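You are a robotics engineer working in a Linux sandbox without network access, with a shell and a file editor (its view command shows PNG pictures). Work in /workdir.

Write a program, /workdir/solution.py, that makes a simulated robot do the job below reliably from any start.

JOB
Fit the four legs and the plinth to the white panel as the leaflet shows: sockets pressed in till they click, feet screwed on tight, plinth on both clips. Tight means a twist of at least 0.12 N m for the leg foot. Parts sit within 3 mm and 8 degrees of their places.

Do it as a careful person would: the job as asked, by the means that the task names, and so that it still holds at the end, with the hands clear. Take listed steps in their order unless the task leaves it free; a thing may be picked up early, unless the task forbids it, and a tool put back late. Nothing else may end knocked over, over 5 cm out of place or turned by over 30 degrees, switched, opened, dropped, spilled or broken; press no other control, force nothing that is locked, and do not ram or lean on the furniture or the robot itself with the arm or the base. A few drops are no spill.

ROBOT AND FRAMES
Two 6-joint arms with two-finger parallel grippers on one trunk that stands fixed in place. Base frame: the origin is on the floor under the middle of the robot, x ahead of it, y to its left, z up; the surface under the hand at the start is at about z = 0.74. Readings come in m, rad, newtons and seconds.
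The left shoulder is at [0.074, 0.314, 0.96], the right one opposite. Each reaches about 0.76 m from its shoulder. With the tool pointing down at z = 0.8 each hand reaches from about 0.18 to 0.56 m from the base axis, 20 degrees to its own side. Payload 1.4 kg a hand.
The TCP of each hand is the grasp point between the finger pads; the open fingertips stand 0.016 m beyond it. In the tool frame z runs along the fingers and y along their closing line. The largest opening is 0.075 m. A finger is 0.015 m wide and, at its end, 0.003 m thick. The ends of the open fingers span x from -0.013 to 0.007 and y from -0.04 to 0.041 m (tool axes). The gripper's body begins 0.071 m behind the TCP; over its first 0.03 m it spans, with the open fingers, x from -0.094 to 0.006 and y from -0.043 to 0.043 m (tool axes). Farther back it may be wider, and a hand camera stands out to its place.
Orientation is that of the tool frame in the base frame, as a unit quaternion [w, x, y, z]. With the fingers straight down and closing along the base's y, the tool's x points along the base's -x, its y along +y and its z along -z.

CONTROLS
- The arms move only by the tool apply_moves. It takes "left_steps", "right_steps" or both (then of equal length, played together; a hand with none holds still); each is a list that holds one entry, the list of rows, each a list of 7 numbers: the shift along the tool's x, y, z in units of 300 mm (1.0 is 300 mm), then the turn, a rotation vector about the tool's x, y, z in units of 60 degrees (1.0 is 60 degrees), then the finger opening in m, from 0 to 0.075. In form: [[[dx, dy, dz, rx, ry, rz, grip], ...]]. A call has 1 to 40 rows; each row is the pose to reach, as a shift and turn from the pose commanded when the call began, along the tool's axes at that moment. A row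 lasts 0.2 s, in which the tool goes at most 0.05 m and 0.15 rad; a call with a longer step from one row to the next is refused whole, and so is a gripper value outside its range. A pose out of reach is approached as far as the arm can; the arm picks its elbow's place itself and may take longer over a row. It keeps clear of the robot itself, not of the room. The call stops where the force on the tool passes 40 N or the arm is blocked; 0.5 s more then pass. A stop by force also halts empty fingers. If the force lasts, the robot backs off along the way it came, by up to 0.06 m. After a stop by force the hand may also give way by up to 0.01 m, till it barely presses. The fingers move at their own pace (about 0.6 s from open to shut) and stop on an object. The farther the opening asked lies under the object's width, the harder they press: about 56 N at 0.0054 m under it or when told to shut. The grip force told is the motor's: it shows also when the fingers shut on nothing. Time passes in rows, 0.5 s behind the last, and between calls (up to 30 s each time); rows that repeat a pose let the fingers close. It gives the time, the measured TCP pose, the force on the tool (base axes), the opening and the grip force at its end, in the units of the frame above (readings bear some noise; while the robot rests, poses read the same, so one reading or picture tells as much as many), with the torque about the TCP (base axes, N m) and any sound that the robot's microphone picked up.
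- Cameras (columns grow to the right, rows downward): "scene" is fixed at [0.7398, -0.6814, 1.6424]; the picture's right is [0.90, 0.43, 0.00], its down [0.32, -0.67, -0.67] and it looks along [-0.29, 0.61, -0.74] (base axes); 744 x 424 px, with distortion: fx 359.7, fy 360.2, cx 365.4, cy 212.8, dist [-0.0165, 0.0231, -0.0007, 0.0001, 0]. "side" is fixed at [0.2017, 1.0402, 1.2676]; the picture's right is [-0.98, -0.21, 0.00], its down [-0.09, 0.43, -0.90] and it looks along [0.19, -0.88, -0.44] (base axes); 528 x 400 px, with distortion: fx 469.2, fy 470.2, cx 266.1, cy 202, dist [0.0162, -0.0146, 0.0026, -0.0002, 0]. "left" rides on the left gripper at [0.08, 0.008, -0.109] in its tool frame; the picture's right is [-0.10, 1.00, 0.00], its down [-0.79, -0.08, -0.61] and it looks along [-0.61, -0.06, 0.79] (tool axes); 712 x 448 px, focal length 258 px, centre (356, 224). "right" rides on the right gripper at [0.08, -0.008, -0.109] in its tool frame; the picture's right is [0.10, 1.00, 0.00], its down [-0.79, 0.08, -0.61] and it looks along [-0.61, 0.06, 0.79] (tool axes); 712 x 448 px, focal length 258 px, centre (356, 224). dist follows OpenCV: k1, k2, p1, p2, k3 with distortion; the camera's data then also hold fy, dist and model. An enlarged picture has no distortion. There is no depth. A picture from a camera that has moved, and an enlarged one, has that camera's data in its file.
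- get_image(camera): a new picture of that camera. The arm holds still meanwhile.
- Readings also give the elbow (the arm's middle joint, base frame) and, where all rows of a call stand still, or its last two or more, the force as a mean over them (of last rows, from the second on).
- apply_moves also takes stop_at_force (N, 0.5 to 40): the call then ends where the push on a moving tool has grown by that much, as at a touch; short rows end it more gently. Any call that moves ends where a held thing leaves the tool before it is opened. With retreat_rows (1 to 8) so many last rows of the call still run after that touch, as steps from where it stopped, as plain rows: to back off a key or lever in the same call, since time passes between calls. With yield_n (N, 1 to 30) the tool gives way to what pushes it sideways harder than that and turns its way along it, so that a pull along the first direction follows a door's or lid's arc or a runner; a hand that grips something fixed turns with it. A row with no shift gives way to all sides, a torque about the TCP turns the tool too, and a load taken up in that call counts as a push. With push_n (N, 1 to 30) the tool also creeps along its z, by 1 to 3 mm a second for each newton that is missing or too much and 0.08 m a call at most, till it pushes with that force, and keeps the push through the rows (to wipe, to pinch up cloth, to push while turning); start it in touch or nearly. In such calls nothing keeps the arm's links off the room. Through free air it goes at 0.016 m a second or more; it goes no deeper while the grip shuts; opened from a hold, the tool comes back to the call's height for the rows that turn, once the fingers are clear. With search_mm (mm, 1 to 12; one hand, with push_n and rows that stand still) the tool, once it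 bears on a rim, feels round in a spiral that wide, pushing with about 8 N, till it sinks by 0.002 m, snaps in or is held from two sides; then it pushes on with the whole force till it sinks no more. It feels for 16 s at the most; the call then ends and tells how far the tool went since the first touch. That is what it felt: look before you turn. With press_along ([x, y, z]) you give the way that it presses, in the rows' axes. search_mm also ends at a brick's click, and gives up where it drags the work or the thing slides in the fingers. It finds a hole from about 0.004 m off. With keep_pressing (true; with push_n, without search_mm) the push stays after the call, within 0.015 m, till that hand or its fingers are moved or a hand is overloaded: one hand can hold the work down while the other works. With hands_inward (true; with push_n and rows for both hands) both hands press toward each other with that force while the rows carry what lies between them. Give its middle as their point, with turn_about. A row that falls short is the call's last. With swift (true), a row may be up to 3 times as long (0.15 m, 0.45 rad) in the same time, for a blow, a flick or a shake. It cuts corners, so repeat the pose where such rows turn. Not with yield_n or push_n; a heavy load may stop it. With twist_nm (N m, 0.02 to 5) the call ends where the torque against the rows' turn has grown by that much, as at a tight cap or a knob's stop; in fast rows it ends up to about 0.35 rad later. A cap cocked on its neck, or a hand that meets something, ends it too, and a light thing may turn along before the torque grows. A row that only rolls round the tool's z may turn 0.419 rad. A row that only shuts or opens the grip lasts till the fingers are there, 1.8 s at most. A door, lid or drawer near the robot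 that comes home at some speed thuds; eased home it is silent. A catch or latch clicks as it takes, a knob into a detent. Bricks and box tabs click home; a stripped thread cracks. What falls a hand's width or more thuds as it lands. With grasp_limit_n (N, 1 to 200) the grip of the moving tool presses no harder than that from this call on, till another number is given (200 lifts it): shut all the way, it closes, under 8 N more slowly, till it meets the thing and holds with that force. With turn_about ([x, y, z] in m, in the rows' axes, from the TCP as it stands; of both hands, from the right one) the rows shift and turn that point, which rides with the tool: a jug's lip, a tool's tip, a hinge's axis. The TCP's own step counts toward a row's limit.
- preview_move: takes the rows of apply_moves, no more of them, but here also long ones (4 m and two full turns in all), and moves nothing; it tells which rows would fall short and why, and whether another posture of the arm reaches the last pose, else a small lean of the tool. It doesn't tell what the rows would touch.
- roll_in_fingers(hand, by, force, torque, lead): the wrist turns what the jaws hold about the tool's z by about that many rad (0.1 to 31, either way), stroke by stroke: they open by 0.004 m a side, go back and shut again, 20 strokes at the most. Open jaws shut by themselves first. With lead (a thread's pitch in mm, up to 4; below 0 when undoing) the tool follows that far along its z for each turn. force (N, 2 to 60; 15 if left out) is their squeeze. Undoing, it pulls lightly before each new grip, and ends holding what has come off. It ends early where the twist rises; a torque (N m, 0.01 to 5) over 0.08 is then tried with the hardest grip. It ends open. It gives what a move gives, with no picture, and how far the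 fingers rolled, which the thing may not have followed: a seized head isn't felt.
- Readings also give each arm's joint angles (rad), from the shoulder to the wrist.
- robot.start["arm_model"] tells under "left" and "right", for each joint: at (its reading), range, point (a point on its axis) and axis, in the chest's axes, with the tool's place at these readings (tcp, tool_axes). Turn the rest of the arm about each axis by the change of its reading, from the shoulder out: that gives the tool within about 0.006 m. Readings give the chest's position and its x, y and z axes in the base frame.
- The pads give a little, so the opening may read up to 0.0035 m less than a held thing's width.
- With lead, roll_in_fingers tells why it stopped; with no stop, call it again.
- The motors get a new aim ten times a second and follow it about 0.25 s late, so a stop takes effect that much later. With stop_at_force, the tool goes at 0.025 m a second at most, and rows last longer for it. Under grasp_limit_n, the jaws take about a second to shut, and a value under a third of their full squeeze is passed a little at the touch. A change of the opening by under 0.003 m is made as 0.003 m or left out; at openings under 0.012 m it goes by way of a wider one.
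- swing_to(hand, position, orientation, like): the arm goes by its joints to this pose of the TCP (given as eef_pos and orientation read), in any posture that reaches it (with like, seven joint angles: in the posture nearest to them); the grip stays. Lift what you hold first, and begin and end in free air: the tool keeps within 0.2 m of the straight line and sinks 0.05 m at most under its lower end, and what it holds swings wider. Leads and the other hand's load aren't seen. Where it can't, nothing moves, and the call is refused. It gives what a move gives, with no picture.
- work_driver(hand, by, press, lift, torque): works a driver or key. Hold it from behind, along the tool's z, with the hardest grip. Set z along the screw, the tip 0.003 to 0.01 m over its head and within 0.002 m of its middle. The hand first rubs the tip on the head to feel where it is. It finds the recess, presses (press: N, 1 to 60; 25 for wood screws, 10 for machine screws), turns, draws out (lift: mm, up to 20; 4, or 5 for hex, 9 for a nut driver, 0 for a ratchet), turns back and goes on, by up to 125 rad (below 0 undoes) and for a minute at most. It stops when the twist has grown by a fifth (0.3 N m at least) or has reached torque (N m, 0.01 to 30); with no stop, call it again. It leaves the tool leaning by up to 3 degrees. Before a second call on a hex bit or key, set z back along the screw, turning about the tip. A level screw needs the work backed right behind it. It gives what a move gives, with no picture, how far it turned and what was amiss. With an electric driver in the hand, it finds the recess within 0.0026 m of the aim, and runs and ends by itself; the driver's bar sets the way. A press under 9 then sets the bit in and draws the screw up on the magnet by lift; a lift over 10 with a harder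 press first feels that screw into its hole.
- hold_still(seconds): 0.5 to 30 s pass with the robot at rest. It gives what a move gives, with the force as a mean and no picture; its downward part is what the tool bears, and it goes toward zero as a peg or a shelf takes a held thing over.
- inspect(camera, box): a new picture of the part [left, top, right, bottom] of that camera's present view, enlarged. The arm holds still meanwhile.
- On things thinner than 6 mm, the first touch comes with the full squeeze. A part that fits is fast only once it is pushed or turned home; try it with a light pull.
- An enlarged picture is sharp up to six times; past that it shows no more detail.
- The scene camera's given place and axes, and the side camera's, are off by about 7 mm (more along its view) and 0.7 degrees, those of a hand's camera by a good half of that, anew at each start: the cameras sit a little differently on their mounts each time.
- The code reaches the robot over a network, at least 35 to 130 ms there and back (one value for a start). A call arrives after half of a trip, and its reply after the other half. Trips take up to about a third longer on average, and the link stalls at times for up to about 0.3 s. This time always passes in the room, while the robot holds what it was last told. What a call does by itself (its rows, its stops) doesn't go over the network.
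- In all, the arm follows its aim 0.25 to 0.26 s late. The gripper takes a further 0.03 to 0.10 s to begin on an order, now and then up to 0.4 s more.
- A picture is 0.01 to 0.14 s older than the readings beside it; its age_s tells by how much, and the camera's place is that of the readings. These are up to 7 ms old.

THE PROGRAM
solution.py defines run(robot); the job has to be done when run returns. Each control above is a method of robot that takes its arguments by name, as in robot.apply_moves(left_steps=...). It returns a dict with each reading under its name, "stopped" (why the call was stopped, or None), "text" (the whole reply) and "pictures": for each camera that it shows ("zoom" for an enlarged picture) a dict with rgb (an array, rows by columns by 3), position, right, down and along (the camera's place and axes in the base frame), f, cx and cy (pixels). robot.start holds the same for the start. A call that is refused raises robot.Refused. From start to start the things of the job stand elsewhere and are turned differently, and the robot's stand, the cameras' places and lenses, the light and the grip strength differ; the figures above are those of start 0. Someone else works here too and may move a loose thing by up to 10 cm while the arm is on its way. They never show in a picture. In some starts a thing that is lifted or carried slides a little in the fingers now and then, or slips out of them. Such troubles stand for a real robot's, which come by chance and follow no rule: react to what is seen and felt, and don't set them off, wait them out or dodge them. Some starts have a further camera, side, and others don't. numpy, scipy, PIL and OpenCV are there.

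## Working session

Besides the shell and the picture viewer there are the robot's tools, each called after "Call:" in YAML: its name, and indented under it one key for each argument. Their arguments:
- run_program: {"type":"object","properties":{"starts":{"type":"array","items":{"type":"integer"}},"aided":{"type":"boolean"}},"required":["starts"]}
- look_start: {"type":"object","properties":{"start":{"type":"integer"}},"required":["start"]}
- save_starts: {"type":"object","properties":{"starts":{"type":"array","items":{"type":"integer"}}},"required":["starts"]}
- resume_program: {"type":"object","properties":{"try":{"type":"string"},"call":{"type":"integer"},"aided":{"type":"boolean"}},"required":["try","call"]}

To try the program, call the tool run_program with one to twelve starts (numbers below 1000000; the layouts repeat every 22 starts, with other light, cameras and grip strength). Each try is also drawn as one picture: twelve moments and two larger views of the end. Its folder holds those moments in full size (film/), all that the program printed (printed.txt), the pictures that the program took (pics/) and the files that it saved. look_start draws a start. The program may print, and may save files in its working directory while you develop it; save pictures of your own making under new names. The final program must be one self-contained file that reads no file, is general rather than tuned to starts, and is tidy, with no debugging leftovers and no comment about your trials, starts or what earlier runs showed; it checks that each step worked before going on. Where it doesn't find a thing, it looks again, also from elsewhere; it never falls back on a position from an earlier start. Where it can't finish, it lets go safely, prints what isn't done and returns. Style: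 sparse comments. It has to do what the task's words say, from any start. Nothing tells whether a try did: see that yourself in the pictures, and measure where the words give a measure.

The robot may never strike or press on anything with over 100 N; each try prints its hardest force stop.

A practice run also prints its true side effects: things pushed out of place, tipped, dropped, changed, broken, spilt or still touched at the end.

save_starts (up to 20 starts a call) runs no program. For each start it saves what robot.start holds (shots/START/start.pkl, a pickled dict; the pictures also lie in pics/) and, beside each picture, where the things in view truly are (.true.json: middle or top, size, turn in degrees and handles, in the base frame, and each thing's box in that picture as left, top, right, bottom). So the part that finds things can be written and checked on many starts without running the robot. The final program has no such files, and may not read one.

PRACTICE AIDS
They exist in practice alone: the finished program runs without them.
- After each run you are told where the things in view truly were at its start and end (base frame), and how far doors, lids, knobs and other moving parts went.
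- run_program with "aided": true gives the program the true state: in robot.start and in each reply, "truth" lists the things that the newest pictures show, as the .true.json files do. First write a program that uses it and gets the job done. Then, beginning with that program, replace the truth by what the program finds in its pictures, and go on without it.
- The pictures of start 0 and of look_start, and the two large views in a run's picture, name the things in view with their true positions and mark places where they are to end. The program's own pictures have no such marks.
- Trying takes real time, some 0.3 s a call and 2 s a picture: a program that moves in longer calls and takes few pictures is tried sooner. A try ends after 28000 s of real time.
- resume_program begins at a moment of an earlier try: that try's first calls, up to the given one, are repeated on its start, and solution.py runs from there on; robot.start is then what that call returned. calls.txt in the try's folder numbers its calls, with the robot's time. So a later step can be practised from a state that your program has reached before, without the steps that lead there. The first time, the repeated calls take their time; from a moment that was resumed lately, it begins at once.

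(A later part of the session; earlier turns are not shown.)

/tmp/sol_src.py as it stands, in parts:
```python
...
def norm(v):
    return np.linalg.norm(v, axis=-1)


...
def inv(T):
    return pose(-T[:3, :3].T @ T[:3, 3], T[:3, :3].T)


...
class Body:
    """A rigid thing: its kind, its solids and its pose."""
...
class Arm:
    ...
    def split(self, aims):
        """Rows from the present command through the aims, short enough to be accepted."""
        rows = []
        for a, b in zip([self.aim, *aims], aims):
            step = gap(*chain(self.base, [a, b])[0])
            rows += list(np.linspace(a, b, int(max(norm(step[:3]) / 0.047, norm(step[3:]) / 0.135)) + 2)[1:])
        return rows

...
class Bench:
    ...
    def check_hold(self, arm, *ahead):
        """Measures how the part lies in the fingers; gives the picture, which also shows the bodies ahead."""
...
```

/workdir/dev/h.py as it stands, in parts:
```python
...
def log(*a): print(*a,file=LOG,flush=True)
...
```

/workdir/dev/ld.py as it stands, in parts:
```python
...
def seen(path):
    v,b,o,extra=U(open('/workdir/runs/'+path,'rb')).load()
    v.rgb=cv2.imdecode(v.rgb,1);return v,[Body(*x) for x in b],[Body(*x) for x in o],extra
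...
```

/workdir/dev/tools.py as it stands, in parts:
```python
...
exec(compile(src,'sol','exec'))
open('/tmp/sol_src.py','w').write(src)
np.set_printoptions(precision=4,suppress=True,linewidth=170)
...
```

View /tmp/a.png

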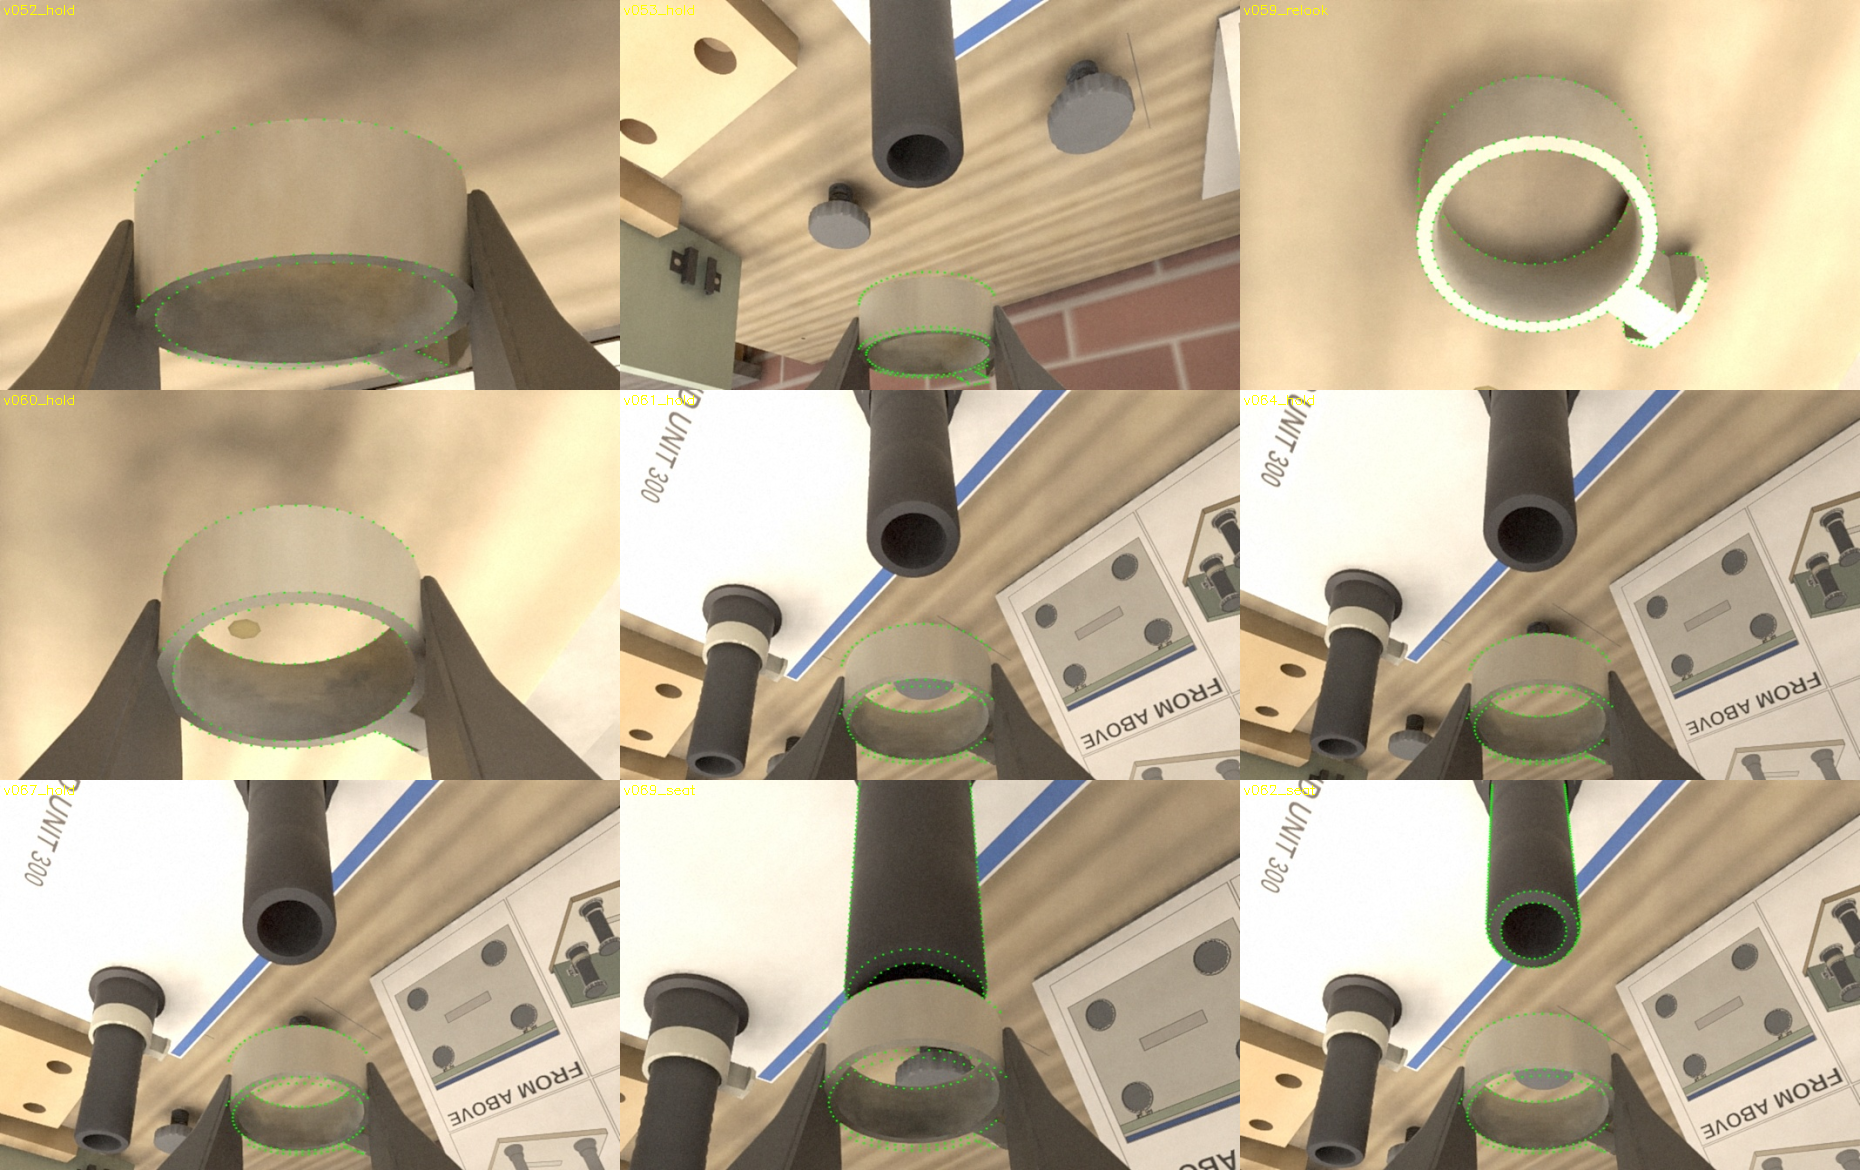

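```bash
cd /workdir; cat dev/p3_vision.py | grep -v "^$"; python3 - <<'E'
import glob,re,numpy as np
for f in sorted(glob.glob('runs/05[245]_*/log.txt')+glob.glob('runs/045_*/log.txt')):
    kind=None;first=True;L=open(f).read().split('\n')
    for i,l in enumerate(L):
        if l.startswith('plan '): kind=l.split()[1];first=True
        if l.startswith('hold '):
            v=np.array(re.search(r'\[(.*)\]',l)[1].split(),float)
            if np.linalg.norm(v[:3])>3: print(f[5:-8],kind,'1st' if first else '2nd',l[5:],L[i+1].strip())
            first=False
E
```

```text
# ---------------------------------------------------------------- pictures and model fitting
class View:
    """A picture, its camera's pose, and the bodies of the robot that hide a part of it."""
    def __init__(self, picture, T, hidden=()):
        self.rgb, self.T, self.hidden = np.asarray(picture["rgb"]), T, list(hidden)
        self.f, self.centre = picture["f"], np.array([picture["cx"], picture["cy"]]) - PIXEL_ORIGIN
        self.size = np.array(self.rgb.shape[1::-1])
    @property
    def eye(self):
        return self.T[:3, 3]
    def covered(self, bodies):
        """The pixels in which the bodies lie."""
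        mask = np.zeros(self.rgb.shape[:2], np.uint8)
        for body in bodies:
            for solid in body.solids:
                pixels, depth = self.project(apply(body.T, solid.skin(10 * MM)))
                if (depth > 0.01).sum() > 2:
                    cv2.fillConvexPoly(mask, cv2.convexHull(np.int32(8 * pixels[depth > 0.01])), 1, shift=3)
        return mask
    def uncovered(self, bodies=()):
        return 1 - cv2.dilate(self.covered(self.hidden + list(bodies)), np.ones((5, 5), np.uint8))
    def from_above(self, image, grid):
        """The image's values on a level grid of points; zero where the picture doesn't show them."""
        corner = np.array([grid[0, 1] - grid[0, 0], grid[1, 0] - grid[0, 0], grid[0, 0] - self.eye])
        lens = np.array([[self.f, 0, self.centre[0]], [0, self.f, self.centre[1]], [0, 0, 1]])
        values = cv2.warpPerspective(image, lens @ (corner @ self.T[:3, :3]).T, grid.shape[1::-1],
                                     flags=cv2.INTER_NEAREST | cv2.WARP_INVERSE_MAP)
        x, y, z = grid[:, :1, 0] - self.eye[0], grid[:1, :, 1] - self.eye[1], grid[0, 0, 2] - self.eye[2]
        ahead = x * self.T[0, 2] + y * self.T[1, 2] + z * self.T[2, 2]
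        values[(ahead < 0.03) | (x * x + y * y + z * z > 0.65 ** 2)] = 0
        return values
    def project(self, points):
        p = (np.asarray(points) - self.eye) @ self.T[:3, :3]
        return self.centre + self.f * p[..., :2] / np.maximum(p[..., 2:], 1e-3), p[..., 2]
    def rays(self, pixels):
        return unit(np.c_[(pixels - self.centre) / self.f, np.ones(len(pixels))]) @ self.T[:3, :3].T
    def inside(self, pixels, border=1):
        return ((pixels >= border) & (pixels < self.size - 1 - border)).all(-1)
    def shows(self, points, others=()):
        """Which points lie in the picture with nothing in front of them."""
        pixels, depth = self.project(points)
        front = trace(self.eye, unit(points - self.eye), self.hidden + list(others))[0]
        return self.inside(pixels) & (depth > 0.02) & (front > norm(points - self.eye))
PIXEL_ORIGIN = 0.5
def trace(eye, rays, bodies):
    """For each ray the distance to the first body, that body's number and its expected colour."""
    depth, owner, colour = np.full(len(rays), np.inf), np.full(len(rays), -1), np.tile(WOOD, (len(rays), 1))
    for k, body in enumerate(bodies):
        to = body.middle - eye
        near = np.flatnonzero((to @ to - np.maximum(rays @ to, 0) ** 2) < body.radius ** 2 * 1.1)
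        if not len(near):
            continue
        R = body.T[:3, :3]
        o, d = (eye - body.T[:3, 3]) @ R, rays[near] @ R
        for solid in body.solids:
            t, normal, light = solid.hit(o, d)
            first = t < depth[near]
            if first.any():
                up = np.clip(normal[first] @ R[2], -0.2, 1)[:, None]
                i = near[first]
                depth[i], owner[i] = t[first], k
                colour[i] = (solid.side + up * (solid.colour - solid.side)) * light[first, None]
    return depth, owner, colour
def expected_edges(body, view, others, step, outline, vague=False):
    """The body's edge points that should show: places, pixels, normals and colour steps across them.
    With vague, a faint outline has a step of zero, which stands for any step.
    """
    local_eye = apply(inv(body.T), view.eye)
    points, tangents = (np.vstack(v) for v in zip(*(s.edges(local_eye, step) for s in body.solids)))
    points, tangents = apply(body.T, points), tangents @ body.T[:3, :3].T
    pixels, depth = view.project(points)
    keep = view.inside(pixels, 4) & (depth > 0.03)
    points, tangents, pixels, depth = points[keep], tangents[keep], pixels[keep], depth[keep]
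    normals = unit(view.project(points + 1e-5 * tangents)[0] - pixels)[:, ::-1] * [1, -1]
    aside = normals * (0.12 * MM * view.f / depth)[:, None]
    bodies = [body] + list(others) + view.hidden
    far, owner, colour = trace(view.eye, view.rays(np.vstack([pixels - aside, pixels + aside])), bodies)
    far, owner, colour = far.reshape(2, -1), owner.reshape(2, -1), colour.reshape(2, -1, 3)
    behind = far - norm(points - view.eye)
    change = np.log(colour[1] + 10) - np.log(colour[0] + 10)
    faint = vague & (norm(change) < 0.8) & (behind.max(0) > 0.008)
    change[faint] = 0
    keep = (owner == 0).any(0) & (behind > -MM).any(0) & (owner <= len(others)).all(0)
    keep = np.flatnonzero(keep & (faint | (norm(change) > (0.8 if outline else 0.3))))
    cell = 0.5 * step * view.f / norm(body.middle - view.eye)
    keep = keep[np.unique(np.floor(pixels[keep] / cell) @ [1, 1e4], return_index=True)[1]]
    return points[keep], pixels[keep], normals[keep], change[keep]
def find_edges(view, pixels, normals, change, reach):
    """How far along its normal each expected edge lies in the picture, and how plain it is there."""
    pitch = max(0.5, reach / 20)
    s = np.arange(-int(reach / pitch) - 5, int(reach / pitch) + 6) * pitch
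    along = normals[:, ::-1] * [1, -1]
    profile = 0
    for side in (-1.0, 0.0, 1.0):
        at = ((pixels + side * along)[:, None] + s[:, None] * normals[:, None]).astype(np.float32)
        profile = profile + cv2.remap(view.rgb, at, None, cv2.INTER_LINEAR, borderMode=cv2.BORDER_REPLICATE) / 3.0
    level, faint = np.log(profile + 10), ~change.any(1, keepdims=True)
    steps = level[:, 6:] - level[:, :-6]
    rise = np.where(faint, norm(steps), (steps * unit(change)[:, None]).sum(2)) / np.where(faint, 0.7, norm(change)[:, None])
    peak = (rise[:, 1:-1] >= rise[:, :-2]) & (rise[:, 1:-1] >= rise[:, 2:])
    merit = np.minimum(rise[:, 1:-1], 0.5) * peak * (1 - 0.5 * (s[4:-4] / s[-4]) ** 2)
    best, rows = merit.argmax(1), np.arange(len(pixels))
    level = (profile * unit(np.where(faint, steps[rows, best + 1], change))[:, None]).sum(2)
    slope = (level[:, 2:] - level[:, :-2])[rows[:, None], best[:, None] + np.arange(7)]
    weight = np.maximum(slope - 0.5 * slope.max(1, keepdims=True), 0) + 1e-9
    offset = s[best + 4] + (weight * np.arange(-3, 4)).sum(1) / weight.sum(1) * pitch
    return offset, merit[rows, best]
def refine(body, views, doubt, others=(), reaches=(6, 3, 1.5, 1), play=0.01, step=2.5 * MM, vague=False):
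    """Fits the body's pose to its edges in the views, each of which may be off by about play (mm).
    doubt is the spread of the pose that the body has now (mm and degrees, world axes) or its 6 x 6 information.
    Returns the share of the expected edges that were found in place, their number and the fit's information.
    """
    prior, views, n = body.T.copy(), [copy.copy(view) for view in views], 2 * len(views)
    if np.ndim(doubt) == 1:
        doubt = np.diag((np.array(doubt) * np.repeat([MM, DEG], 3)) ** -2.0)
    doubt = block_diag(doubt, np.eye(n) / (play * MM) ** 2)
    found, count, information, slid = 0.0, 0, np.zeros((6, 6)), np.zeros(n)
    sizes = [view.f / norm(body.middle - view.eye) for view in views]
    for reach in reaches:
        rows = []
        for k, view in enumerate(views):
            points, pixels, normals, change = expected_edges(body, view, others, step, reach > 4, vague)
            if len(points):
                p = (points - view.eye) @ view.T[:3, :3]
                scale = view.f / p[:, 2]
                miss, merit = find_edges(view, pixels, normals, change, max(2.0, reach * MM * np.median(scale)))
                across = np.c_[normals, -(normals * p[:, :2]).sum(1) / p[:, 2]] * scale[:, None] @ view.T[:3, :3].T
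                J = np.c_[across, np.cross(points - body.T[:3, 3], across), normals * sizes[k] @ np.eye(2, n, 2 * k)]
                rows.append((J, miss, merit > 0.1, scale, (norm(change) > 0.8) | ~change.any(1)))
        if not rows:
            continue
        J, miss, plain, scale, strong = (np.concatenate(v) for v in zip(*rows))
        noise = 0.3 + 0.12 * MM * scale
        d, pull = np.zeros(6 + n), doubt @ np.r_[gap(body.T, prior), -slid]
        for soft in (1.0, 0.7, 0.45, 0.3, 0.2, 0.2):
            width = np.maximum(noise * 1.5, soft * reach * MM * scale)
            weight = plain / (1 + ((miss - J @ d) / width) ** 2) ** 2 / (noise + width / 3) ** 2 / 4
            information = J.T @ (J * weight[:, None])
            d = np.linalg.solve(information + doubt, J.T @ (weight * miss) + pull)
        body.T, slid = nudged(body.T, d[:3], d[3:6]), slid + d[6:]
        for view, size, shift in zip(views, sizes, d[6:].reshape(-1, 2)):
            view.centre = view.centre + size * shift
        agree = plain & (abs(miss - J @ d) < 2.2 * noise)
        count, weight = int(agree.sum()), np.where(strong, 1, 0.15)
        found = agree @ weight / weight.sum()
    return found, count, information[:6, :6]
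def hinged(body, frame, spreads):
    """Information on the body's pose from spreads (mm, degrees) along and about a frame's axes."""
    lever = block_diag(frame[:3, :3].T, frame[:3, :3].T)
    lever[:3, 3:] = frame[:3, :3].T @ np.cross(frame[:3, 3] - body.T[:3, 3], np.eye(3))
    return lever.T @ np.diag((np.array(spreads) * np.repeat([MM, DEG], 3)) ** -2.0) @ lever
045_start11 socket 1st 0.75 210 [  3.   -0.5   0.8   3.    8.7 -12.2] hold 0.74 206 [ 3.1 -0.5  0.7  6.3  9.4 -7.6]
045_start11 socket 2nd 0.74 206 [ 3.1 -0.5  0.7  6.3  9.4 -7.6] hold 0.58 164 [-0.  -0.   0.2 -0.2  4.   1.2]
045_start2 socket 2nd 0.57 159 [  5.   -0.2  -0.5 -18.5 -15.2  16.8] hold 0.78 217 [-0.1  0.2  2.3 -1.3 28.1 -2.2]
045_start2 socket 1st 0.69 176 [-3.5  1.2 -0.6 -0.9 13.4 -3.6] hold 0.82 208 [-3.3  1.2 -2.1  1.2 -2.4 -2.9]
045_start2 socket 2nd 0.82 208 [-3.3  1.2 -2.1  1.2 -2.4 -2.9] hold 0.79 201 [-0.1  0.   0.2  0.9  1.3 -1.5]
045_start2 socket 1st 0.78 203 [-1.6  1.2 -3.2  1.8 -3.  -3. ] hold 0.78 203 [-1.6  1.2 -3.2  2.4 -3.4 -1.7]
045_start2 socket 2nd 0.78 203 [-1.6  1.2 -3.2  2.4 -3.4 -1.7] hold 0.72 187 [ -0.8   0.4  -0.7  -6.7 -16.1  -1.1]
045_start2 tube 1st 0.79 193 [  4.9  -0.1  -0.9   4.9  10.4 -24.6] hold 0.88 221 [  4.9  -0.3   0.6  11.2  10.2 -15.1]
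045_start2 tube 2nd 0.88 221 [  4.9  -0.3   0.6  11.2  10.2 -15.1] hold 0.84 209 [-0.1  0.1  0.3 -0.3  2.8  1.9]
045_start2 clip 2nd 0.50 86 [ 1.5 -0.2  2.8  0.1  2.  -4.2] hold 0.60 103 [  0.1  -0.1   4.5   7.3  -0.7 -15. ]
045_start2 clip 2nd 0.60 103 [  0.1  -0.1   4.5   7.3  -0.7 -15. ] seat tube 0.94 170 [ 0.4 -0.8 -0.8 -1.4  1.1  0. ]
045_start2 clip 2nd 0.51 119 [  4.5   0.4  -7.8 -10.6  56.5  -6.5] seat tube 0.89 195 [-1.  -2.  -0.9  2.3  0.6 -0. ]
045_start2 foot 2nd 0.75 105 [  5.3   0.3   1.7 -17.4  17.2  21.2] hold 0.77 108 [-0.2  0.   0.3 -0.8 -2.7  3.6]
045_start5 socket 1st 0.80 229 [ 3.3 -0.  -0.4 -0.5  5.7  1.3] hold 0.81 232 [ 3.3 -0.  -0.4 -0.8  6.3  0.6]
045_start5 socket 2nd 0.81 232 [ 3.3 -0.  -0.4 -0.8  6.3  0.6] hold 0.80 228 [-0.  -0.   0.1 -0.   1.   0.1]
045_start5 tube 2nd 0.94 129 [-4.1 -0.6 -2.2  2.4  6.2 -5.5] hold 0.89 143 [-0.  -0.4  3.   0.5 -9.8 -5. ]
045_start5 tube 2nd 0.89 143 [-0.  -0.4  3.   0.5 -9.8 -5. ] hold 0.96 164 [ -0.5  -0.3   3.    2.4 -41.5  -5. ]
045_start5 tube 2nd 0.96 164 [ -0.5  -0.3   3.    2.4 -41.5  -5. ] seat socket 1.00 41 [ 1.3 -3.9  0.2 -0.4 -0.1 -0. ]
045_start5 clip 2nd 0.82 150 [  7.3   1.7 -12.2  -6.8  70.4   4.8] hold 0.67 123 [-0.3 -0.   0.4  0.7 -4.9 -1.1]
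045_start5 foot 2nd 0.73 115 [   0.2    0.     3.4   -2.5 -123.5    6. ] set down [0.23   0.2821 0.3932]
045_start5 foot 1st 0.66 93 [  0.9  -1.    2.8   7.7   5.5 -34.6] hold 0.65 92 [  0.9  -1.    2.8  16.8   5.8 -22. ]
045_start5 foot 2nd 0.65 92 [  0.9  -1.    2.8  16.8   5.8 -22. ] hold 0.81 114 [-0.5 -0.   0.7 -0.1 -2.9 -0.2]
045_start8 socket 2nd 0.74 190 [ -2.4  -0.8  -1.7   2.7 -21.8   0.1] #186 t254 apply_moves  stops so far: 1, the hardest at 40 N
045_start8 socket 2nd 0.70 185 [ -0.    0.1   3.6  -2.3 -18.6   2.9] hold 0.66 176 [ -0.3   0.    3.1  -1.7 -32.1   0.6]
045_start8 socket 2nd 0.66 176 [ -0.3   0.    3.1  -1.7 -32.1   0.6] seat panel 0.80 215 [ 0.3  1.2  0.1  2.6 -1.9 -3.6]
045_start8 tube 1st 0.91 126 [-4.5 -0.1 -0.9 -0.7 -4.3  7.4] hold 0.91 124 [-4.5 -0.  -1.6 -2.5  7.7  8.4]
045_start8 tube 2nd 0.91 124 [-4.5 -0.  -1.6 -2.5  7.7  8.4] #223 t300 apply_moves  stops so far: 1, the hardest at 40 N
045_start8 tube 2nd 0.92 195 [ -2.3  -0.8  -3.2  -4.5 -11.6   4.2] #328 t464 apply_moves  stops so far: 1, the hardest at 40 N
045_start8 tube 1st 0.94 226 [  3.   -2.1  -0.4   4.9  10.2 -20.1] hold 0.95 226 [  3.   -2.2  -0.4  10.2  12.1 -11.9]
045_start8 tube 2nd 0.95 226 [  3.   -2.2  -0.4  10.2  12.1 -11.9] #376 t528 apply_moves  stops so far: 1, the hardest at 40 N
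045_start8 tube 2nd 0.54 130 [  6.3  -0.2   2.6   1.3 116.8  -4.8] seat socket 0.63 78 [-0.   0.3 -0.4  1.   2.2 -0. ]
045_start8 tube 2nd 0.57 148 [ 7.2 -0.   3.7  0.4 63.7 -1.6] seat socket 0.53 43 [ 1.3 -0.1  0.1  0.6  1.3  0. ]
045_start8 tube 2nd 0.69 130 [ 1.3  0.7 -4.4 -1.3 11.1 10.1] hold 0.62 157 [ 9.3  0.9  2.9 -4.3 34.1  9.5]
045_start8 tube 2nd 0.62 157 [ 9.3  0.9  2.9 -4.3 34.1  9.5] #450 t612 apply_moves  stops so far: 1, the hardest at 40 N
045_start8 clip 1st 0.65 117 [ -2.6  -1.3  -1.3  -8.4  -3.4 -18.4] hold 0.57 106 [ -4.1  -0.9   1.3 -26.4 -35.3 -16.3]
045_start8 clip 2nd 0.57 106 [ -4.1  -0.9   1.3 -26.4 -35.3 -16.3] #556 t788 apply_moves  stops so far: 1, the hardest at 40 N
045_start8 foot 2nd 0.50 56 [  -7.7   -1.     0.3  -17.8 -141.6   12.9] #633 t890 apply_moves  stops so far: 1, the hardest at 40 N
045_start8 foot 2nd 0.69 78 [ -6.9  -1.2   0.2   0.3 -24.5   1.8] seat tube 0.80 158 [  4.4   3.   -0.1 -18.1  25.9   0.1]
045_start8 foot 1st 0.37 58 [ 0.2  1.9  3.1 -5.4  1.1 38.3] hold 0.38 67 [  2.5   2.4  -1.6 -22.1  79.5  56.2]
045_start8 foot 2nd 0.38 67 [  2.5   2.4  -1.6 -22.1  79.5  56.2] #734 t1120 apply_moves  stops so far: 1, the hardest at 40 N
045_start8 foot 2nd 0.25 35 [ 1.2  2.4 -1.8 -6.5  6.1 45.3] hold 0.72 107 [  5.6   3.8   2.3 -56.1 -10.1 126.9]
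045_start8 foot 2nd 0.72 107 [  5.6   3.8   2.3 -56.1 -10.1 126.9] seat tube 0.81 123 [-0.   0.5  1.   3.2 -3.2  0. ]
045_start8 foot 1st 0.43 56 [ 4.2 -0.9  1.2  2.1  4.8 -1.8] hold 0.50 66 [  5.9  -0.6  -0.6 -15.9  20.9  14.1]
045_start8 foot 2nd 0.50 66 [  5.9  -0.6  -0.6 -15.9  20.9  14.1] #843 t1357 apply_moves  stops so far: 1, the hardest at 40 N
045_start8 foot 2nd 0.67 86 [ 4.9 -0.7  0.5 -5.5 10.4 16.5] hold 0.68 89 [  5.2  -0.6   0.2 -13.5  12.2  11.5]
045_start8 foot 2nd 0.68 89 [  5.2  -0.6   0.2 -13.5  12.2  11.5] seat tube 0.88 208 [ 1.   1.  -1.1 -8.4 11.6  0. ]
045_start8 foot 2nd 0.18 44 [ -5.8  -0.5  -0.5  -5.1 300.9 -37. ] #962 t1584 apply_moves  stops so far: 1, the hardest at 40 N
045_start8 foot 2nd 0.22 51 [ -1.1  -2.5  -3.5   1.4   2.4 -48.7] hold 0.26 54 [ -5.8  -1.9  -2.2   2.5 203.7 -28. ]
045_start8 foot 2nd 0.26 54 [ -5.8  -1.9  -2.2   2.5 203.7 -28. ] #964 t1586 apply_moves  stops so far: 1, the hardest at 40 N
045_start8 foot 1st 0.16 40 [ -0.   -3.3   0.3   7.3  -0.1 -48.7] hold 0.76 116 [  3.2  -4.6   7.2  39.3  34.2 -87. ]
045_start8 foot 2nd 0.76 116 [  3.2  -4.6   7.2  39.3  34.2 -87. ] #1023 t1679 apply_moves  stops so far: 1, the hardest at 40 N
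052_start11 socket 1st 0.74/133 0.74/133 [-3.5 -0.5 -2.5 -5.1  7.3  4.8] [v002]
052_start11 socket 1st 0.68/121 0.70/124 [-2.3  0.8 -2.1  5.1 14.8 -0.3] [v008]
052_start11 foot 1st 0.78/66 0.78/66 [ 2.5 -4.4  1.8 -9.9 -6.1  2.1] [v070]
052_start11 foot 1st 0.50/29 0.67/49 [  1.8  -3.2   2.1  54.8 -23.   11.8] [v078]
052_start11 foot 2nd 0.25/8 0.74/39 [  8.3  10.8   7.8  25.2 -19.5  -4. ] [v097]
052_start5 tube 1st 0.94/107 0.94/107 [  0.1   2.7   3.2  27.2   6.6 -22. ] [v026]
052_start5 tube 1st 0.90/166 0.90/166 [ -4.1   1.4  -2.4  21.9  21.9 -29.7] [v039]
052_start5 tube 1st 0.96/147 0.96/147 [  0.4   2.2  -2.3  21.   -3.7 -16.6] [v045]
052_start5 foot 1st 0.80/71 0.83/73 [  2.8  -1.7   2.4  -3.9 -22.4  -2.9] [v072]
052_start5 foot 1st 0.63/49 0.68/58 [ 1.4 -3.1 -3.1  4.9 19.9  4.2] [v086]
052_start5 foot 1st 0.34/16 0.79/77 [ 3.4 -2.1 -7.8 -7.3  2.7  2. ] [v094]
052_start5 foot 2nd 0.54/41 0.60/48 [  1.5   2.5   1.   16.7 -17.6   2.1] [v095]
052_start7 socket 1st 0.84/172 0.84/173 [-3.  -0.  -1.7 -5.5  8.6  5.7] [v002]
052_start7 socket 1st 0.69/115 0.70/115 [0.5 3.3 2.  5.9 1.  1.8] [v014]
052_start7 socket 2nd 0.68/116 0.75/140 [ 0.1  0.  -3.3  8.6  8.  -2.1] [v021]
052_start7 foot 1st 0.33/11 0.61/38 [ 4.2 -1.2  3.7 -3.3 -0.8 -1.6] [v082]
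054_start11 socket 1st 0.76/141 0.77/142 [ 2.2  0.2  2.1  2.7 -2.7 -2.6] [v008]
054_start11 socket 1st 0.70/114 0.70/116 [ 2.4 -1.8  2.2  2.2 -2.5  0.2] [v014]
054_start11 socket 1st 0.62/90 0.62/90 [ 2.7  0.1  2.6 -0.2 -3.6 -0.1] [v020]
054_start11 tube 1st 0.78/119 0.79/120 [  2.2   0.3   3.3  -0.5 -11.1   3.9] [v038]
054_start13 socket 1st 0.78/137 0.78/137 [ 3.9 -0.5  3.   1.6 -5.6  0.3] [v008]
054_start13 socket 1st 0.69/116 0.70/117 [ 1.5  0.9  2.7  7.5 -0.7 -0.3] [v014]
054_start13 socket 2nd 0.71/120 0.71/120 [-1.2  0.8 -3.9  3.3  6.  -2. ] [v015]
054_start13 socket 1st 0.69/101 0.75/108 [  4.8   1.3   2.   25.9 -24.1  28.8] [v020]
054_start13 socket 2nd 0.68/102 0.73/113 [ -0.9   1.5  -3.7  42.9  20.4 -14.3] [v024]
054_start13 tube 1st 0.56/63 0.83/127 [  3.9   1.7   2.7   0.7 -13.9   1.2] [v035]
054_start5 socket 1st 0.77/148 0.79/153 [ 0.5 -1.5 -3.4  4.4  5.9 -7.5] [v002]
055_start15 socket 1st 0.84/159 0.84/159 [ 3.3 -0.5  3.1 -2.6 -5.2  2.2] [v008]
055_start15 socket 1st 0.76/139 0.76/139 [ 1.8 -0.2  3.1  4.  -4.6 -4.3] [v020]
055_start15 tube 1st 0.91/148 0.91/148 [ 1.9  4.3  1.1 16.1 -8.3  2.4] [v026]
055_start15 clip 1st 0.52/45 0.58/50 [ -1.2  -1.6   2.3 -21.9 -18.1  24.3] [v050]
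055_start15 clip 2nd 0.71/75 0.71/75 [  1.7  -0.4  -2.8  30.3  -5.3 -25.7] [v051]
055_start15 foot 1st 0.65/45 0.68/48 [  1.9  -1.3   2.5  -6.7 -13.    0.7] [v085]
055_start15 foot 1st 0.64/41 0.64/42 [  2.   -1.6   3.4  -0.  -17.6  -3. ] [v091]
055_start16 socket 1st 0.83/167 0.84/172 [ 2.6  1.5  1.1 -2.5 -4.3  2. ] [v010]
055_start16 socket 1st 0.75/135 0.76/137 [  3.2  -1.3   1.9  -5.3 -12.5   1.7] [v022]
055_start16 tube 1st 0.74/117 0.82/132 [  0.9   1.    2.9  17.6 -35.1  -2.2] [v034]
055_start16 tube 1st 0.86/161 0.86/161 [-2.8 -1.2 -1.5 -6.3 13.1 -0.7] [v046]
055_start16 clip 2nd 0.46/37 0.50/39 [ -3.4   2.4   0.9   7.7 -33.3   5.8] [v053]
055_start16 clip 2nd 0.44/35 0.57/47 [ -4.5   5.2   5.4  48.7  34.7 -23. ] [v061]
055_start18 socket 1st 0.40/36 0.71/110 [ 2.7  1.1  3.1 24.  14.1 14.5] [v021]
055_start18 tube 1st 0.65/64 0.90/95 [  1.9   0.3   5.3 -14.8   3.1   3.3] [v030]
055_start4 socket 2nd 0.57/80 0.79/148 [-1.2  1.1 -4.4 16.8 23.5  4.2] [v016]
055_start4 tube 1st 0.70/107 0.93/181 [ 1.8  0.7  2.6 -3.9 -5.   1.1] [v036]
055_start4 tube 1st 0.91/142 0.91/142 [ 1.4  1.8  3.4  7.3 -4.8 -2.6] [v042]
055_start4 tube 1st 0.64/88 0.93/177 [ 2.3  0.5  2.7  1.3 -8.1  0.5] [v048]
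055_start4 clip 1st 0.79/132 0.79/132 [  0.8   0.9   3.2   1.9 -10.5 -25. ] [v054]
055_start4 foot 1st 0.25/6 0.77/53 [  3.5  -3.3   4.5 -12.4 -14.3   0.4] [v086]
055_start4 foot 1st 0.69/52 0.70/54 [  1.8  -2.3   2.3  -0.5 -23.3  -5.4] [v092]
```

```bash
cd /workdir/dev; cat t_hold.py; sed -n 6,40p tools.py; python3 - <<'E'
import glob,re,numpy as np,collections
st=collections.defaultdict(list)
for f in sorted(glob.glob('../runs/05[245]_*/log.txt')):
    kind=None;L=open(f).read().split('\n');n=0
    for i,l in enumerate(L):
        if l.startswith('plan '): kind=l.split()[1];n=0
        if l.startswith('  poke'):
            v=np.array(re.search(r'\[(.*)\]',l)[1].split(),float);n+=1
            st[kind].append('%.0f%s'%(v[2],"'"*(n>1)))
for k,v in st.items(): print(k,' '.join(v))
E
```

```text
exec(open('ld.py').read())
ims=[]
class A: pass
class Fake(Bench):
    def __init__(s): pass
    def close_up(s,*a): return s.v
    def near(s,p): return s.o
for f in sorted(glob.glob('/workdir/runs/%s/v*_hold.pkl'%sys.argv[1])):
    F=Fake();F.v,b,F.o,(hand,prior)=seen(f[len('/workdir/runs/'):])
    arm=A();arm.held=part=Body(b[0].kind,prior);arm.T=hand;arm.hold=inv(hand)@prior;arm.width=arm.span=0.04
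    out=[];log=lambda *a: out.append(' '.join(map(str,a)))
    F.check_hold(arm)
    d=gap(b[0].T,part.T)
    if norm(d[:3])>0.002 or norm(d[3:])>3*DEG:
        print(f[-16:-9],part.kind,out[0])
        im=np.clip(255*(F.v.rgb[:,:,::-1]/255.)**(1/1.4),0,255).astype('uint8').copy()
        for bb,col in ((b[0],(0,0,255)),(part,(0,255,0))):
          for u in expected_edges(bb,F.v,F.o,2*MM,False,True)[1]: cv2.circle(im,tuple(np.round(u*16).astype(int)),14,col,-1,cv2.LINE_AA,4)
        cv2.putText(im,f[-16:-9],(5,20),0,0.7,(0,255,255),2);ims.append(cv2.resize(im,(460,290)))
grid(ims,4)
np.set_printoptions(precision=4,suppress=True,linewidth=170)
def load_view(png):
    j=json.load(open(png[:-4]+'.json'));j['rgb']=np.ascontiguousarray(cv2.imread(png)[:,:,::-1])
    return View(j,pose(j['position'],Rotation.from_matrix(np.array([j['right'],j['down'],j['along']]).T).as_matrix()))
def draw(view,bodies,others=(),scale=1,im=None,gain=1.0,col=(0,255,0)):
    if im is None: im=cv2.resize(np.clip(255*(view.rgb[:,:,::-1]/255.)**(1/gain),0,255).astype('uint8'),None,fx=scale,fy=scale,interpolation=cv2.INTER_CUBIC)
    for b in bodies:
        _,px,_,_=expected_edges(b,view,[o for o in list(bodies)+list(others) if o is not b],1.5*MM,False)
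        for u in px: cv2.circle(im,tuple(np.round(((u+.5)*scale-.5)*16).astype(int)),10,col,-1,cv2.LINE_AA,4)
    return im
def grid(ims,cols,out='/tmp/a.png'):
    h=max(i.shape[0] for i in ims);w=max(i.shape[1] for i in ims)
    ims=[cv2.copyMakeBorder(i,0,h-i.shape[0],0,w-i.shape[1],0) for i in ims]
    while len(ims)%cols: ims.append(ims[0]*0)
    cv2.imwrite(out,np.vstack([np.hstack(ims[i:i+cols]) for i in range(0,len(ims),cols)]))

import os
def load_survey(s,run='017'):
    d=pickle.load(open(f'/workdir/runs/{run}_start{s}/survey.pkl','rb'));V={}
    for side in('left','right'):
        V[side]=[View(v,v['T'],[Body('hand',v['tool'],fingers(.075,1.5)),Body('hand',v['tool'],HOUSING)]) for v in d[side]['views']]
    return d,V
def truth(s):
    th={}
    for f in glob.glob(f'/workdir/shots/{s%22}/pics/*.true.json'):
        for t in json.load(open(f))['things']: th[(t['name'],tuple(t['centre']))]=t
    return list(th.values())
def unpack(p): return View(p,p['T'],[Body('hand',p['hidden'][0],fingers(p['width'],1.5)),Body('hand',p['hidden'][0],HOUSING)])
socket -0 -0 -2 -3 0 0 0 -3 0 -3 -1 -4 -1 -3 -1 -3 -2 -2 -1 1 1' 4' -0' 1 -1 -0 -3 -0 -1 0 -0 -2 -2 -1 -3 -2 -2 -2 -0 1' 1' -0' -2 -1 -2 -1
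tube -1 -6 -8 -7 -1 -2 -6 -4 -1 -7 -4 -6 -2 0 0 -6 -5 -5 -7 -6 -1 -5 -6 -7 -5 -5 -1 -7 -8 -5 -7 0 -5 -6 -3 -6 -4 -5 -3 -6
clip -0 -2 -0 -2 2 -0' -0 -1 -1 -3 -4' -2 -0 0 -1' -2 -2 2 6 6' 5' 6' 6' 6' 7' 6' 6' 7' 6' 7' -9 -0 -1 -2
foot -7 -6 -7 -7 -10 -1 -1' -8 -6 -9 -9 -8 -10 -6 -6 -6 -8 -8 -8 -7 -8 -9 -6 -8 -2 -5'
```

```bash
cd /workdir/dev; cat > t_hold2.py <<'E'
exec(open('ld.py').read())
src=open('/tmp/sol_src.py').read()
class A: pass
def make(edit):
    g={};s=src
    for a,b in edit: assert s.count(a)==1,a; s=s.replace(a,b)
    exec(compile(s,'x','exec'),g);g['show']=lambda *a,**k:0;return g
variants=[[],[("faint = vague & (norm(change) < 0.8) & (behind.max(0) > 0.008)","faint = vague & (norm(change) < 0.8) & ((behind.max(0) > 0.008) | (norm(change) > 0.3) & (body.kind == 'clip'))")]]
G=[make(v) for v in variants]
files=[f for r in sys.argv[2:] for f in sorted(glob.glob('/workdir/runs/%s*/v*_hold.pkl'%r))]
for f in files:
    v,b,o,(hand,prior)=seen(f[len('/workdir/runs/'):])
    if b[0].kind!=sys.argv[1]: continue
    row=[]
    for g in G:
        class Fake(g['Bench']):
            def __init__(s): pass
            def close_up(s,*a): return v
            def near(s,p): return o
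        arm=A();arm.held=part=Body(b[0].kind,prior);arm.T=hand;arm.hold=inv(hand)@prior;arm.width=arm.span=0.04
        out=[];g['log']=lambda *a: out.append(a)
        Fake().check_hold(arm)
        row.append('%s %s'%(out[0][1],((inv(hand)@part.T)[:3,3]*1e3).round(1)))
    print(f[14:-9],*row,flush=True)
E
python3 t_hold2.py clip 052 054 > /tmp/r1 & python3 t_hold2.py clip 055 > /tmp/r2; wait; cat /tmp/r1 /tmp/r2
```

```text
052_start11/v050 0.65/70 0.66/74 [ 5.   0.5 19.4] 0.65/70 0.66/74 [ 5.   0.5 19.4]
052_start11/v051 0.64/68 0.69/77 [ 4.4  0.  20.9] 0.64/68 0.69/77 [ 4.4  0.  20.9]
052_start11/v058 0.65/77 0.66/79 [ 6.6  0.5 19.5] 0.65/77 0.66/79 [ 6.6  0.5 19.5]
052_start11/v059 0.54/54 0.55/54 [ 6.6  0.3 19.4] 0.54/54 0.55/56 [ 6.5  0.3 19.5]
052_start5/v052 0.82/144 0.82/144 [ 4.5  0.2 20.8] 0.83/145 0.83/145 [ 4.5  0.2 20.8]
052_start5/v053 0.79/142 0.79/142 [ 4.6  0.1 20.9] 0.79/142 0.79/142 [ 4.6  0.1 20.9]
052_start5/v056 0.77/105 0.77/105 [ 7.5 -0.3 19. ] 0.77/105 0.77/105 [ 7.5 -0.3 19. ]
052_start5/v057 0.61/64 0.64/69 [ 7.7 -0.5 17.7] 0.61/64 0.64/69 [ 7.7 -0.5 17.7]
052_start5/v064 0.73/85 0.77/91 [ 9.3  0.5 17.7] 0.73/85 0.77/91 [ 9.3  0.5 17.7]
052_start5/v065 0.70/71 0.70/71 [ 8.8 -0.  17.8] 0.70/70 0.70/70 [ 8.8 -0.  17.8]
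052_start7/v050 0.83/111 0.83/111 [ 5.2  1.  18.8] 0.83/111 0.83/111 [ 5.2  1.  18.8]
052_start7/v051 0.61/60 0.65/64 [ 3.6  0.8 20.1] 0.61/60 0.65/64 [ 3.6  0.8 20.1]
052_start7/v058 0.72/116 0.75/126 [ 1.7 -6.1 21.2] 0.72/116 0.72/117 [ 1.7 -6.1 21.3]
052_start7/v059 0.74/123 0.74/123 [ 1.7 -5.9 21.1] 0.74/123 0.74/123 [ 1.7 -5.9 21.1]
052_start7/v062 0.49/48 0.49/48 [ 1.3  0.9 21.8] 0.49/48 0.49/48 [ 1.3  0.9 21.8]
052_start7/v063 0.60/74 0.60/74 [ 1.2  1.1 21.8] 0.60/74 0.60/74 [ 1.2  1.1 21.8]
054_start11/v050 0.55/51 0.55/51 [ 7.4  0.2 19.8] 0.55/51 0.55/51 [ 7.4  0.2 19.8]
054_start11/v051 0.62/69 0.68/82 [ 7.7 -0.1 20.3] 0.62/69 0.68/82 [ 7.7 -0.1 20.4]
054_start11/v059 0.63/71 0.64/72 [ 4.5 -0.1 19.6] 0.63/71 0.65/76 [ 4.5 -0.1 19.6]
054_start11/v061 0.62/86 0.63/88 [ 1.8 -0.1 20.8] 0.64/89 0.64/90 [ 1.8 -0.1 20.8]
054_start11/v062 0.63/87 0.64/93 [ 2.  -0.1 20.4] 0.64/88 0.64/89 [ 2.  -0.1 20.5]
054_start13/v053 0.75/146 0.76/148 [-0.5 -0.2 21.9] 0.76/147 0.76/150 [-0.5 -0.2 21.9]
054_start13/v054 0.73/142 0.73/143 [ 0.1  0.3 22. ] 0.74/143 0.74/144 [ 0.1  0.3 22. ]
054_start13/v057 0.67/69 0.69/71 [ 4.2 -0.  18.8] 0.67/69 0.68/70 [ 4.2 -0.  18.8]
054_start13/v058 0.64/64 0.68/71 [ 3.7 -0.1 21. ] 0.64/64 0.68/71 [ 3.7 -0.1 21. ]
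054_start13/v065 0.87/160 0.87/160 [ 1.1  0.4 20.1] 0.88/162 0.88/162 [ 1.1  0.4 20.1]
054_start13/v066 0.60/80 0.60/80 [ 0.8 -0.1 20.4] 0.60/80 0.60/80 [ 0.8 -0.1 20.4]
054_start5/v053 0.80/139 0.81/140 [ 4.5 -0.  22. ] 0.80/138 0.81/141 [ 4.5 -0.  22. ]
054_start5/v054 0.76/130 0.76/131 [ 4.8  0.  22.2] 0.76/131 0.76/131 [ 4.8  0.  22.2]
054_start5/v057 0.79/108 0.80/110 [ 6.2 -1.2 18.5] 0.79/108 0.80/110 [ 6.2 -1.2 18.5]
054_start5/v058 0.61/63 0.66/73 [ 7.1 -1.2 17.4] 0.61/63 0.66/74 [ 7.1 -1.1 17.4]
054_start5/v069 0.70/75 0.72/79 [ 8.3 -0.  18.1] 0.69/75 0.72/78 [ 8.3 -0.  18.1]
054_start5/v070 0.63/61 0.68/64 [ 9.8 -0.  15.9] 0.63/61 0.68/67 [ 9.8 -0.1 15.9]
055_start15/v050 0.52/45 0.58/50 [ 5.5 -1.1 16.8] 0.52/45 0.57/49 [ 5.6 -1.1 16.7]
055_start15/v051 0.71/75 0.71/75 [ 5.9 -0.2 20. ] 0.71/75 0.71/77 [ 5.9 -0.2 20. ]
055_start15/v061 0.85/159 0.85/159 [-3.5  0.3 19.5] 0.86/160 0.86/160 [-3.5  0.3 19.5]
055_start15/v062 0.66/102 0.67/105 [-3.6 -0.3 19.9] 0.66/103 0.67/105 [-3.6 -0.3 19.9]
055_start15/v065 0.69/74 0.69/75 [ 4.5  0.4 19.1] 0.69/74 0.69/75 [ 4.5  0.4 19.1]
055_start15/v066 0.72/82 0.73/84 [ 4.7 -0.  19.2] 0.72/82 0.73/85 [ 4.7 -0.  19.2]
055_start16/v052 0.53/48 0.53/48 [ 4.5  0.8 18.5] 0.53/48 0.53/48 [ 4.5  0.8 18.5]
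055_start16/v053 0.46/37 0.50/39 [ 7.3  1.2 15.4] 0.46/37 0.50/39 [ 7.3  1.2 15.4]
055_start16/v060 0.52/48 0.53/49 [ 1.7  0.4 19.3] 0.52/48 0.53/49 [ 1.7  0.4 19.3]
055_start16/v061 0.44/35 0.57/47 [ 6.3  0.9 12. ] 0.44/35 0.57/46 [ 6.5  0.9 11.8]
055_start16/v064 0.57/57 0.57/57 [ 6.5  0.8 11.5] 0.57/57 0.57/57 [ 6.5  0.8 11.5]
055_start16/v067 0.57/59 0.62/64 [ 6.5  1.1 11.1] 0.57/59 0.63/64 [ 6.6  1.1 11. ]
055_start18/v055 0.67/70 0.69/72 [ 8.4 -0.1 17.5] 0.67/70 0.69/72 [ 8.4 -0.1 17.5]
055_start18/v056 0.72/78 0.76/81 [ 9.4 -0.1 17.5] 0.72/78 0.78/81 [ 9.1 -0.2 18. ]
055_start18/v063 0.70/89 0.70/89 [ 5.2 -0.1 19.2] 0.70/89 0.70/89 [ 5.2 -0.1 19.2]
055_start18/v064 0.47/41 0.57/53 [ 3.7  0.3 20.4] 0.47/41 0.56/51 [ 3.6  0.3 20.6]
055_start4/v054 0.79/132 0.79/132 [-3.2 -0.1 18.7] 0.80/132 0.80/132 [-3.2 -0.1 18.7]
055_start4/v055 0.78/140 0.78/141 [-2.8 -0.1 19.4] 0.78/141 0.78/142 [-2.8 -0.1 19.4]
055_start4/v058 0.62/82 0.62/82 [ 0.1 -0.6 21. ] 0.63/82 0.64/83 [ 0.  -0.6 21.1]
055_start4/v059 0.68/104 0.69/107 [ 0.3 -0.6 20.5] 0.70/106 0.70/109 [ 0.3 -0.6 20.5]
055_start4/v066 0.76/125 0.77/127 [ 1.8  0.6 20.9] 0.77/126 0.77/128 [ 1.8  0.6 20.9]
055_start4/v067 0.58/71 0.58/71 [ 2.1  0.4 21. ] 0.58/72 0.58/72 [ 2.1  0.4 21. ]
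```

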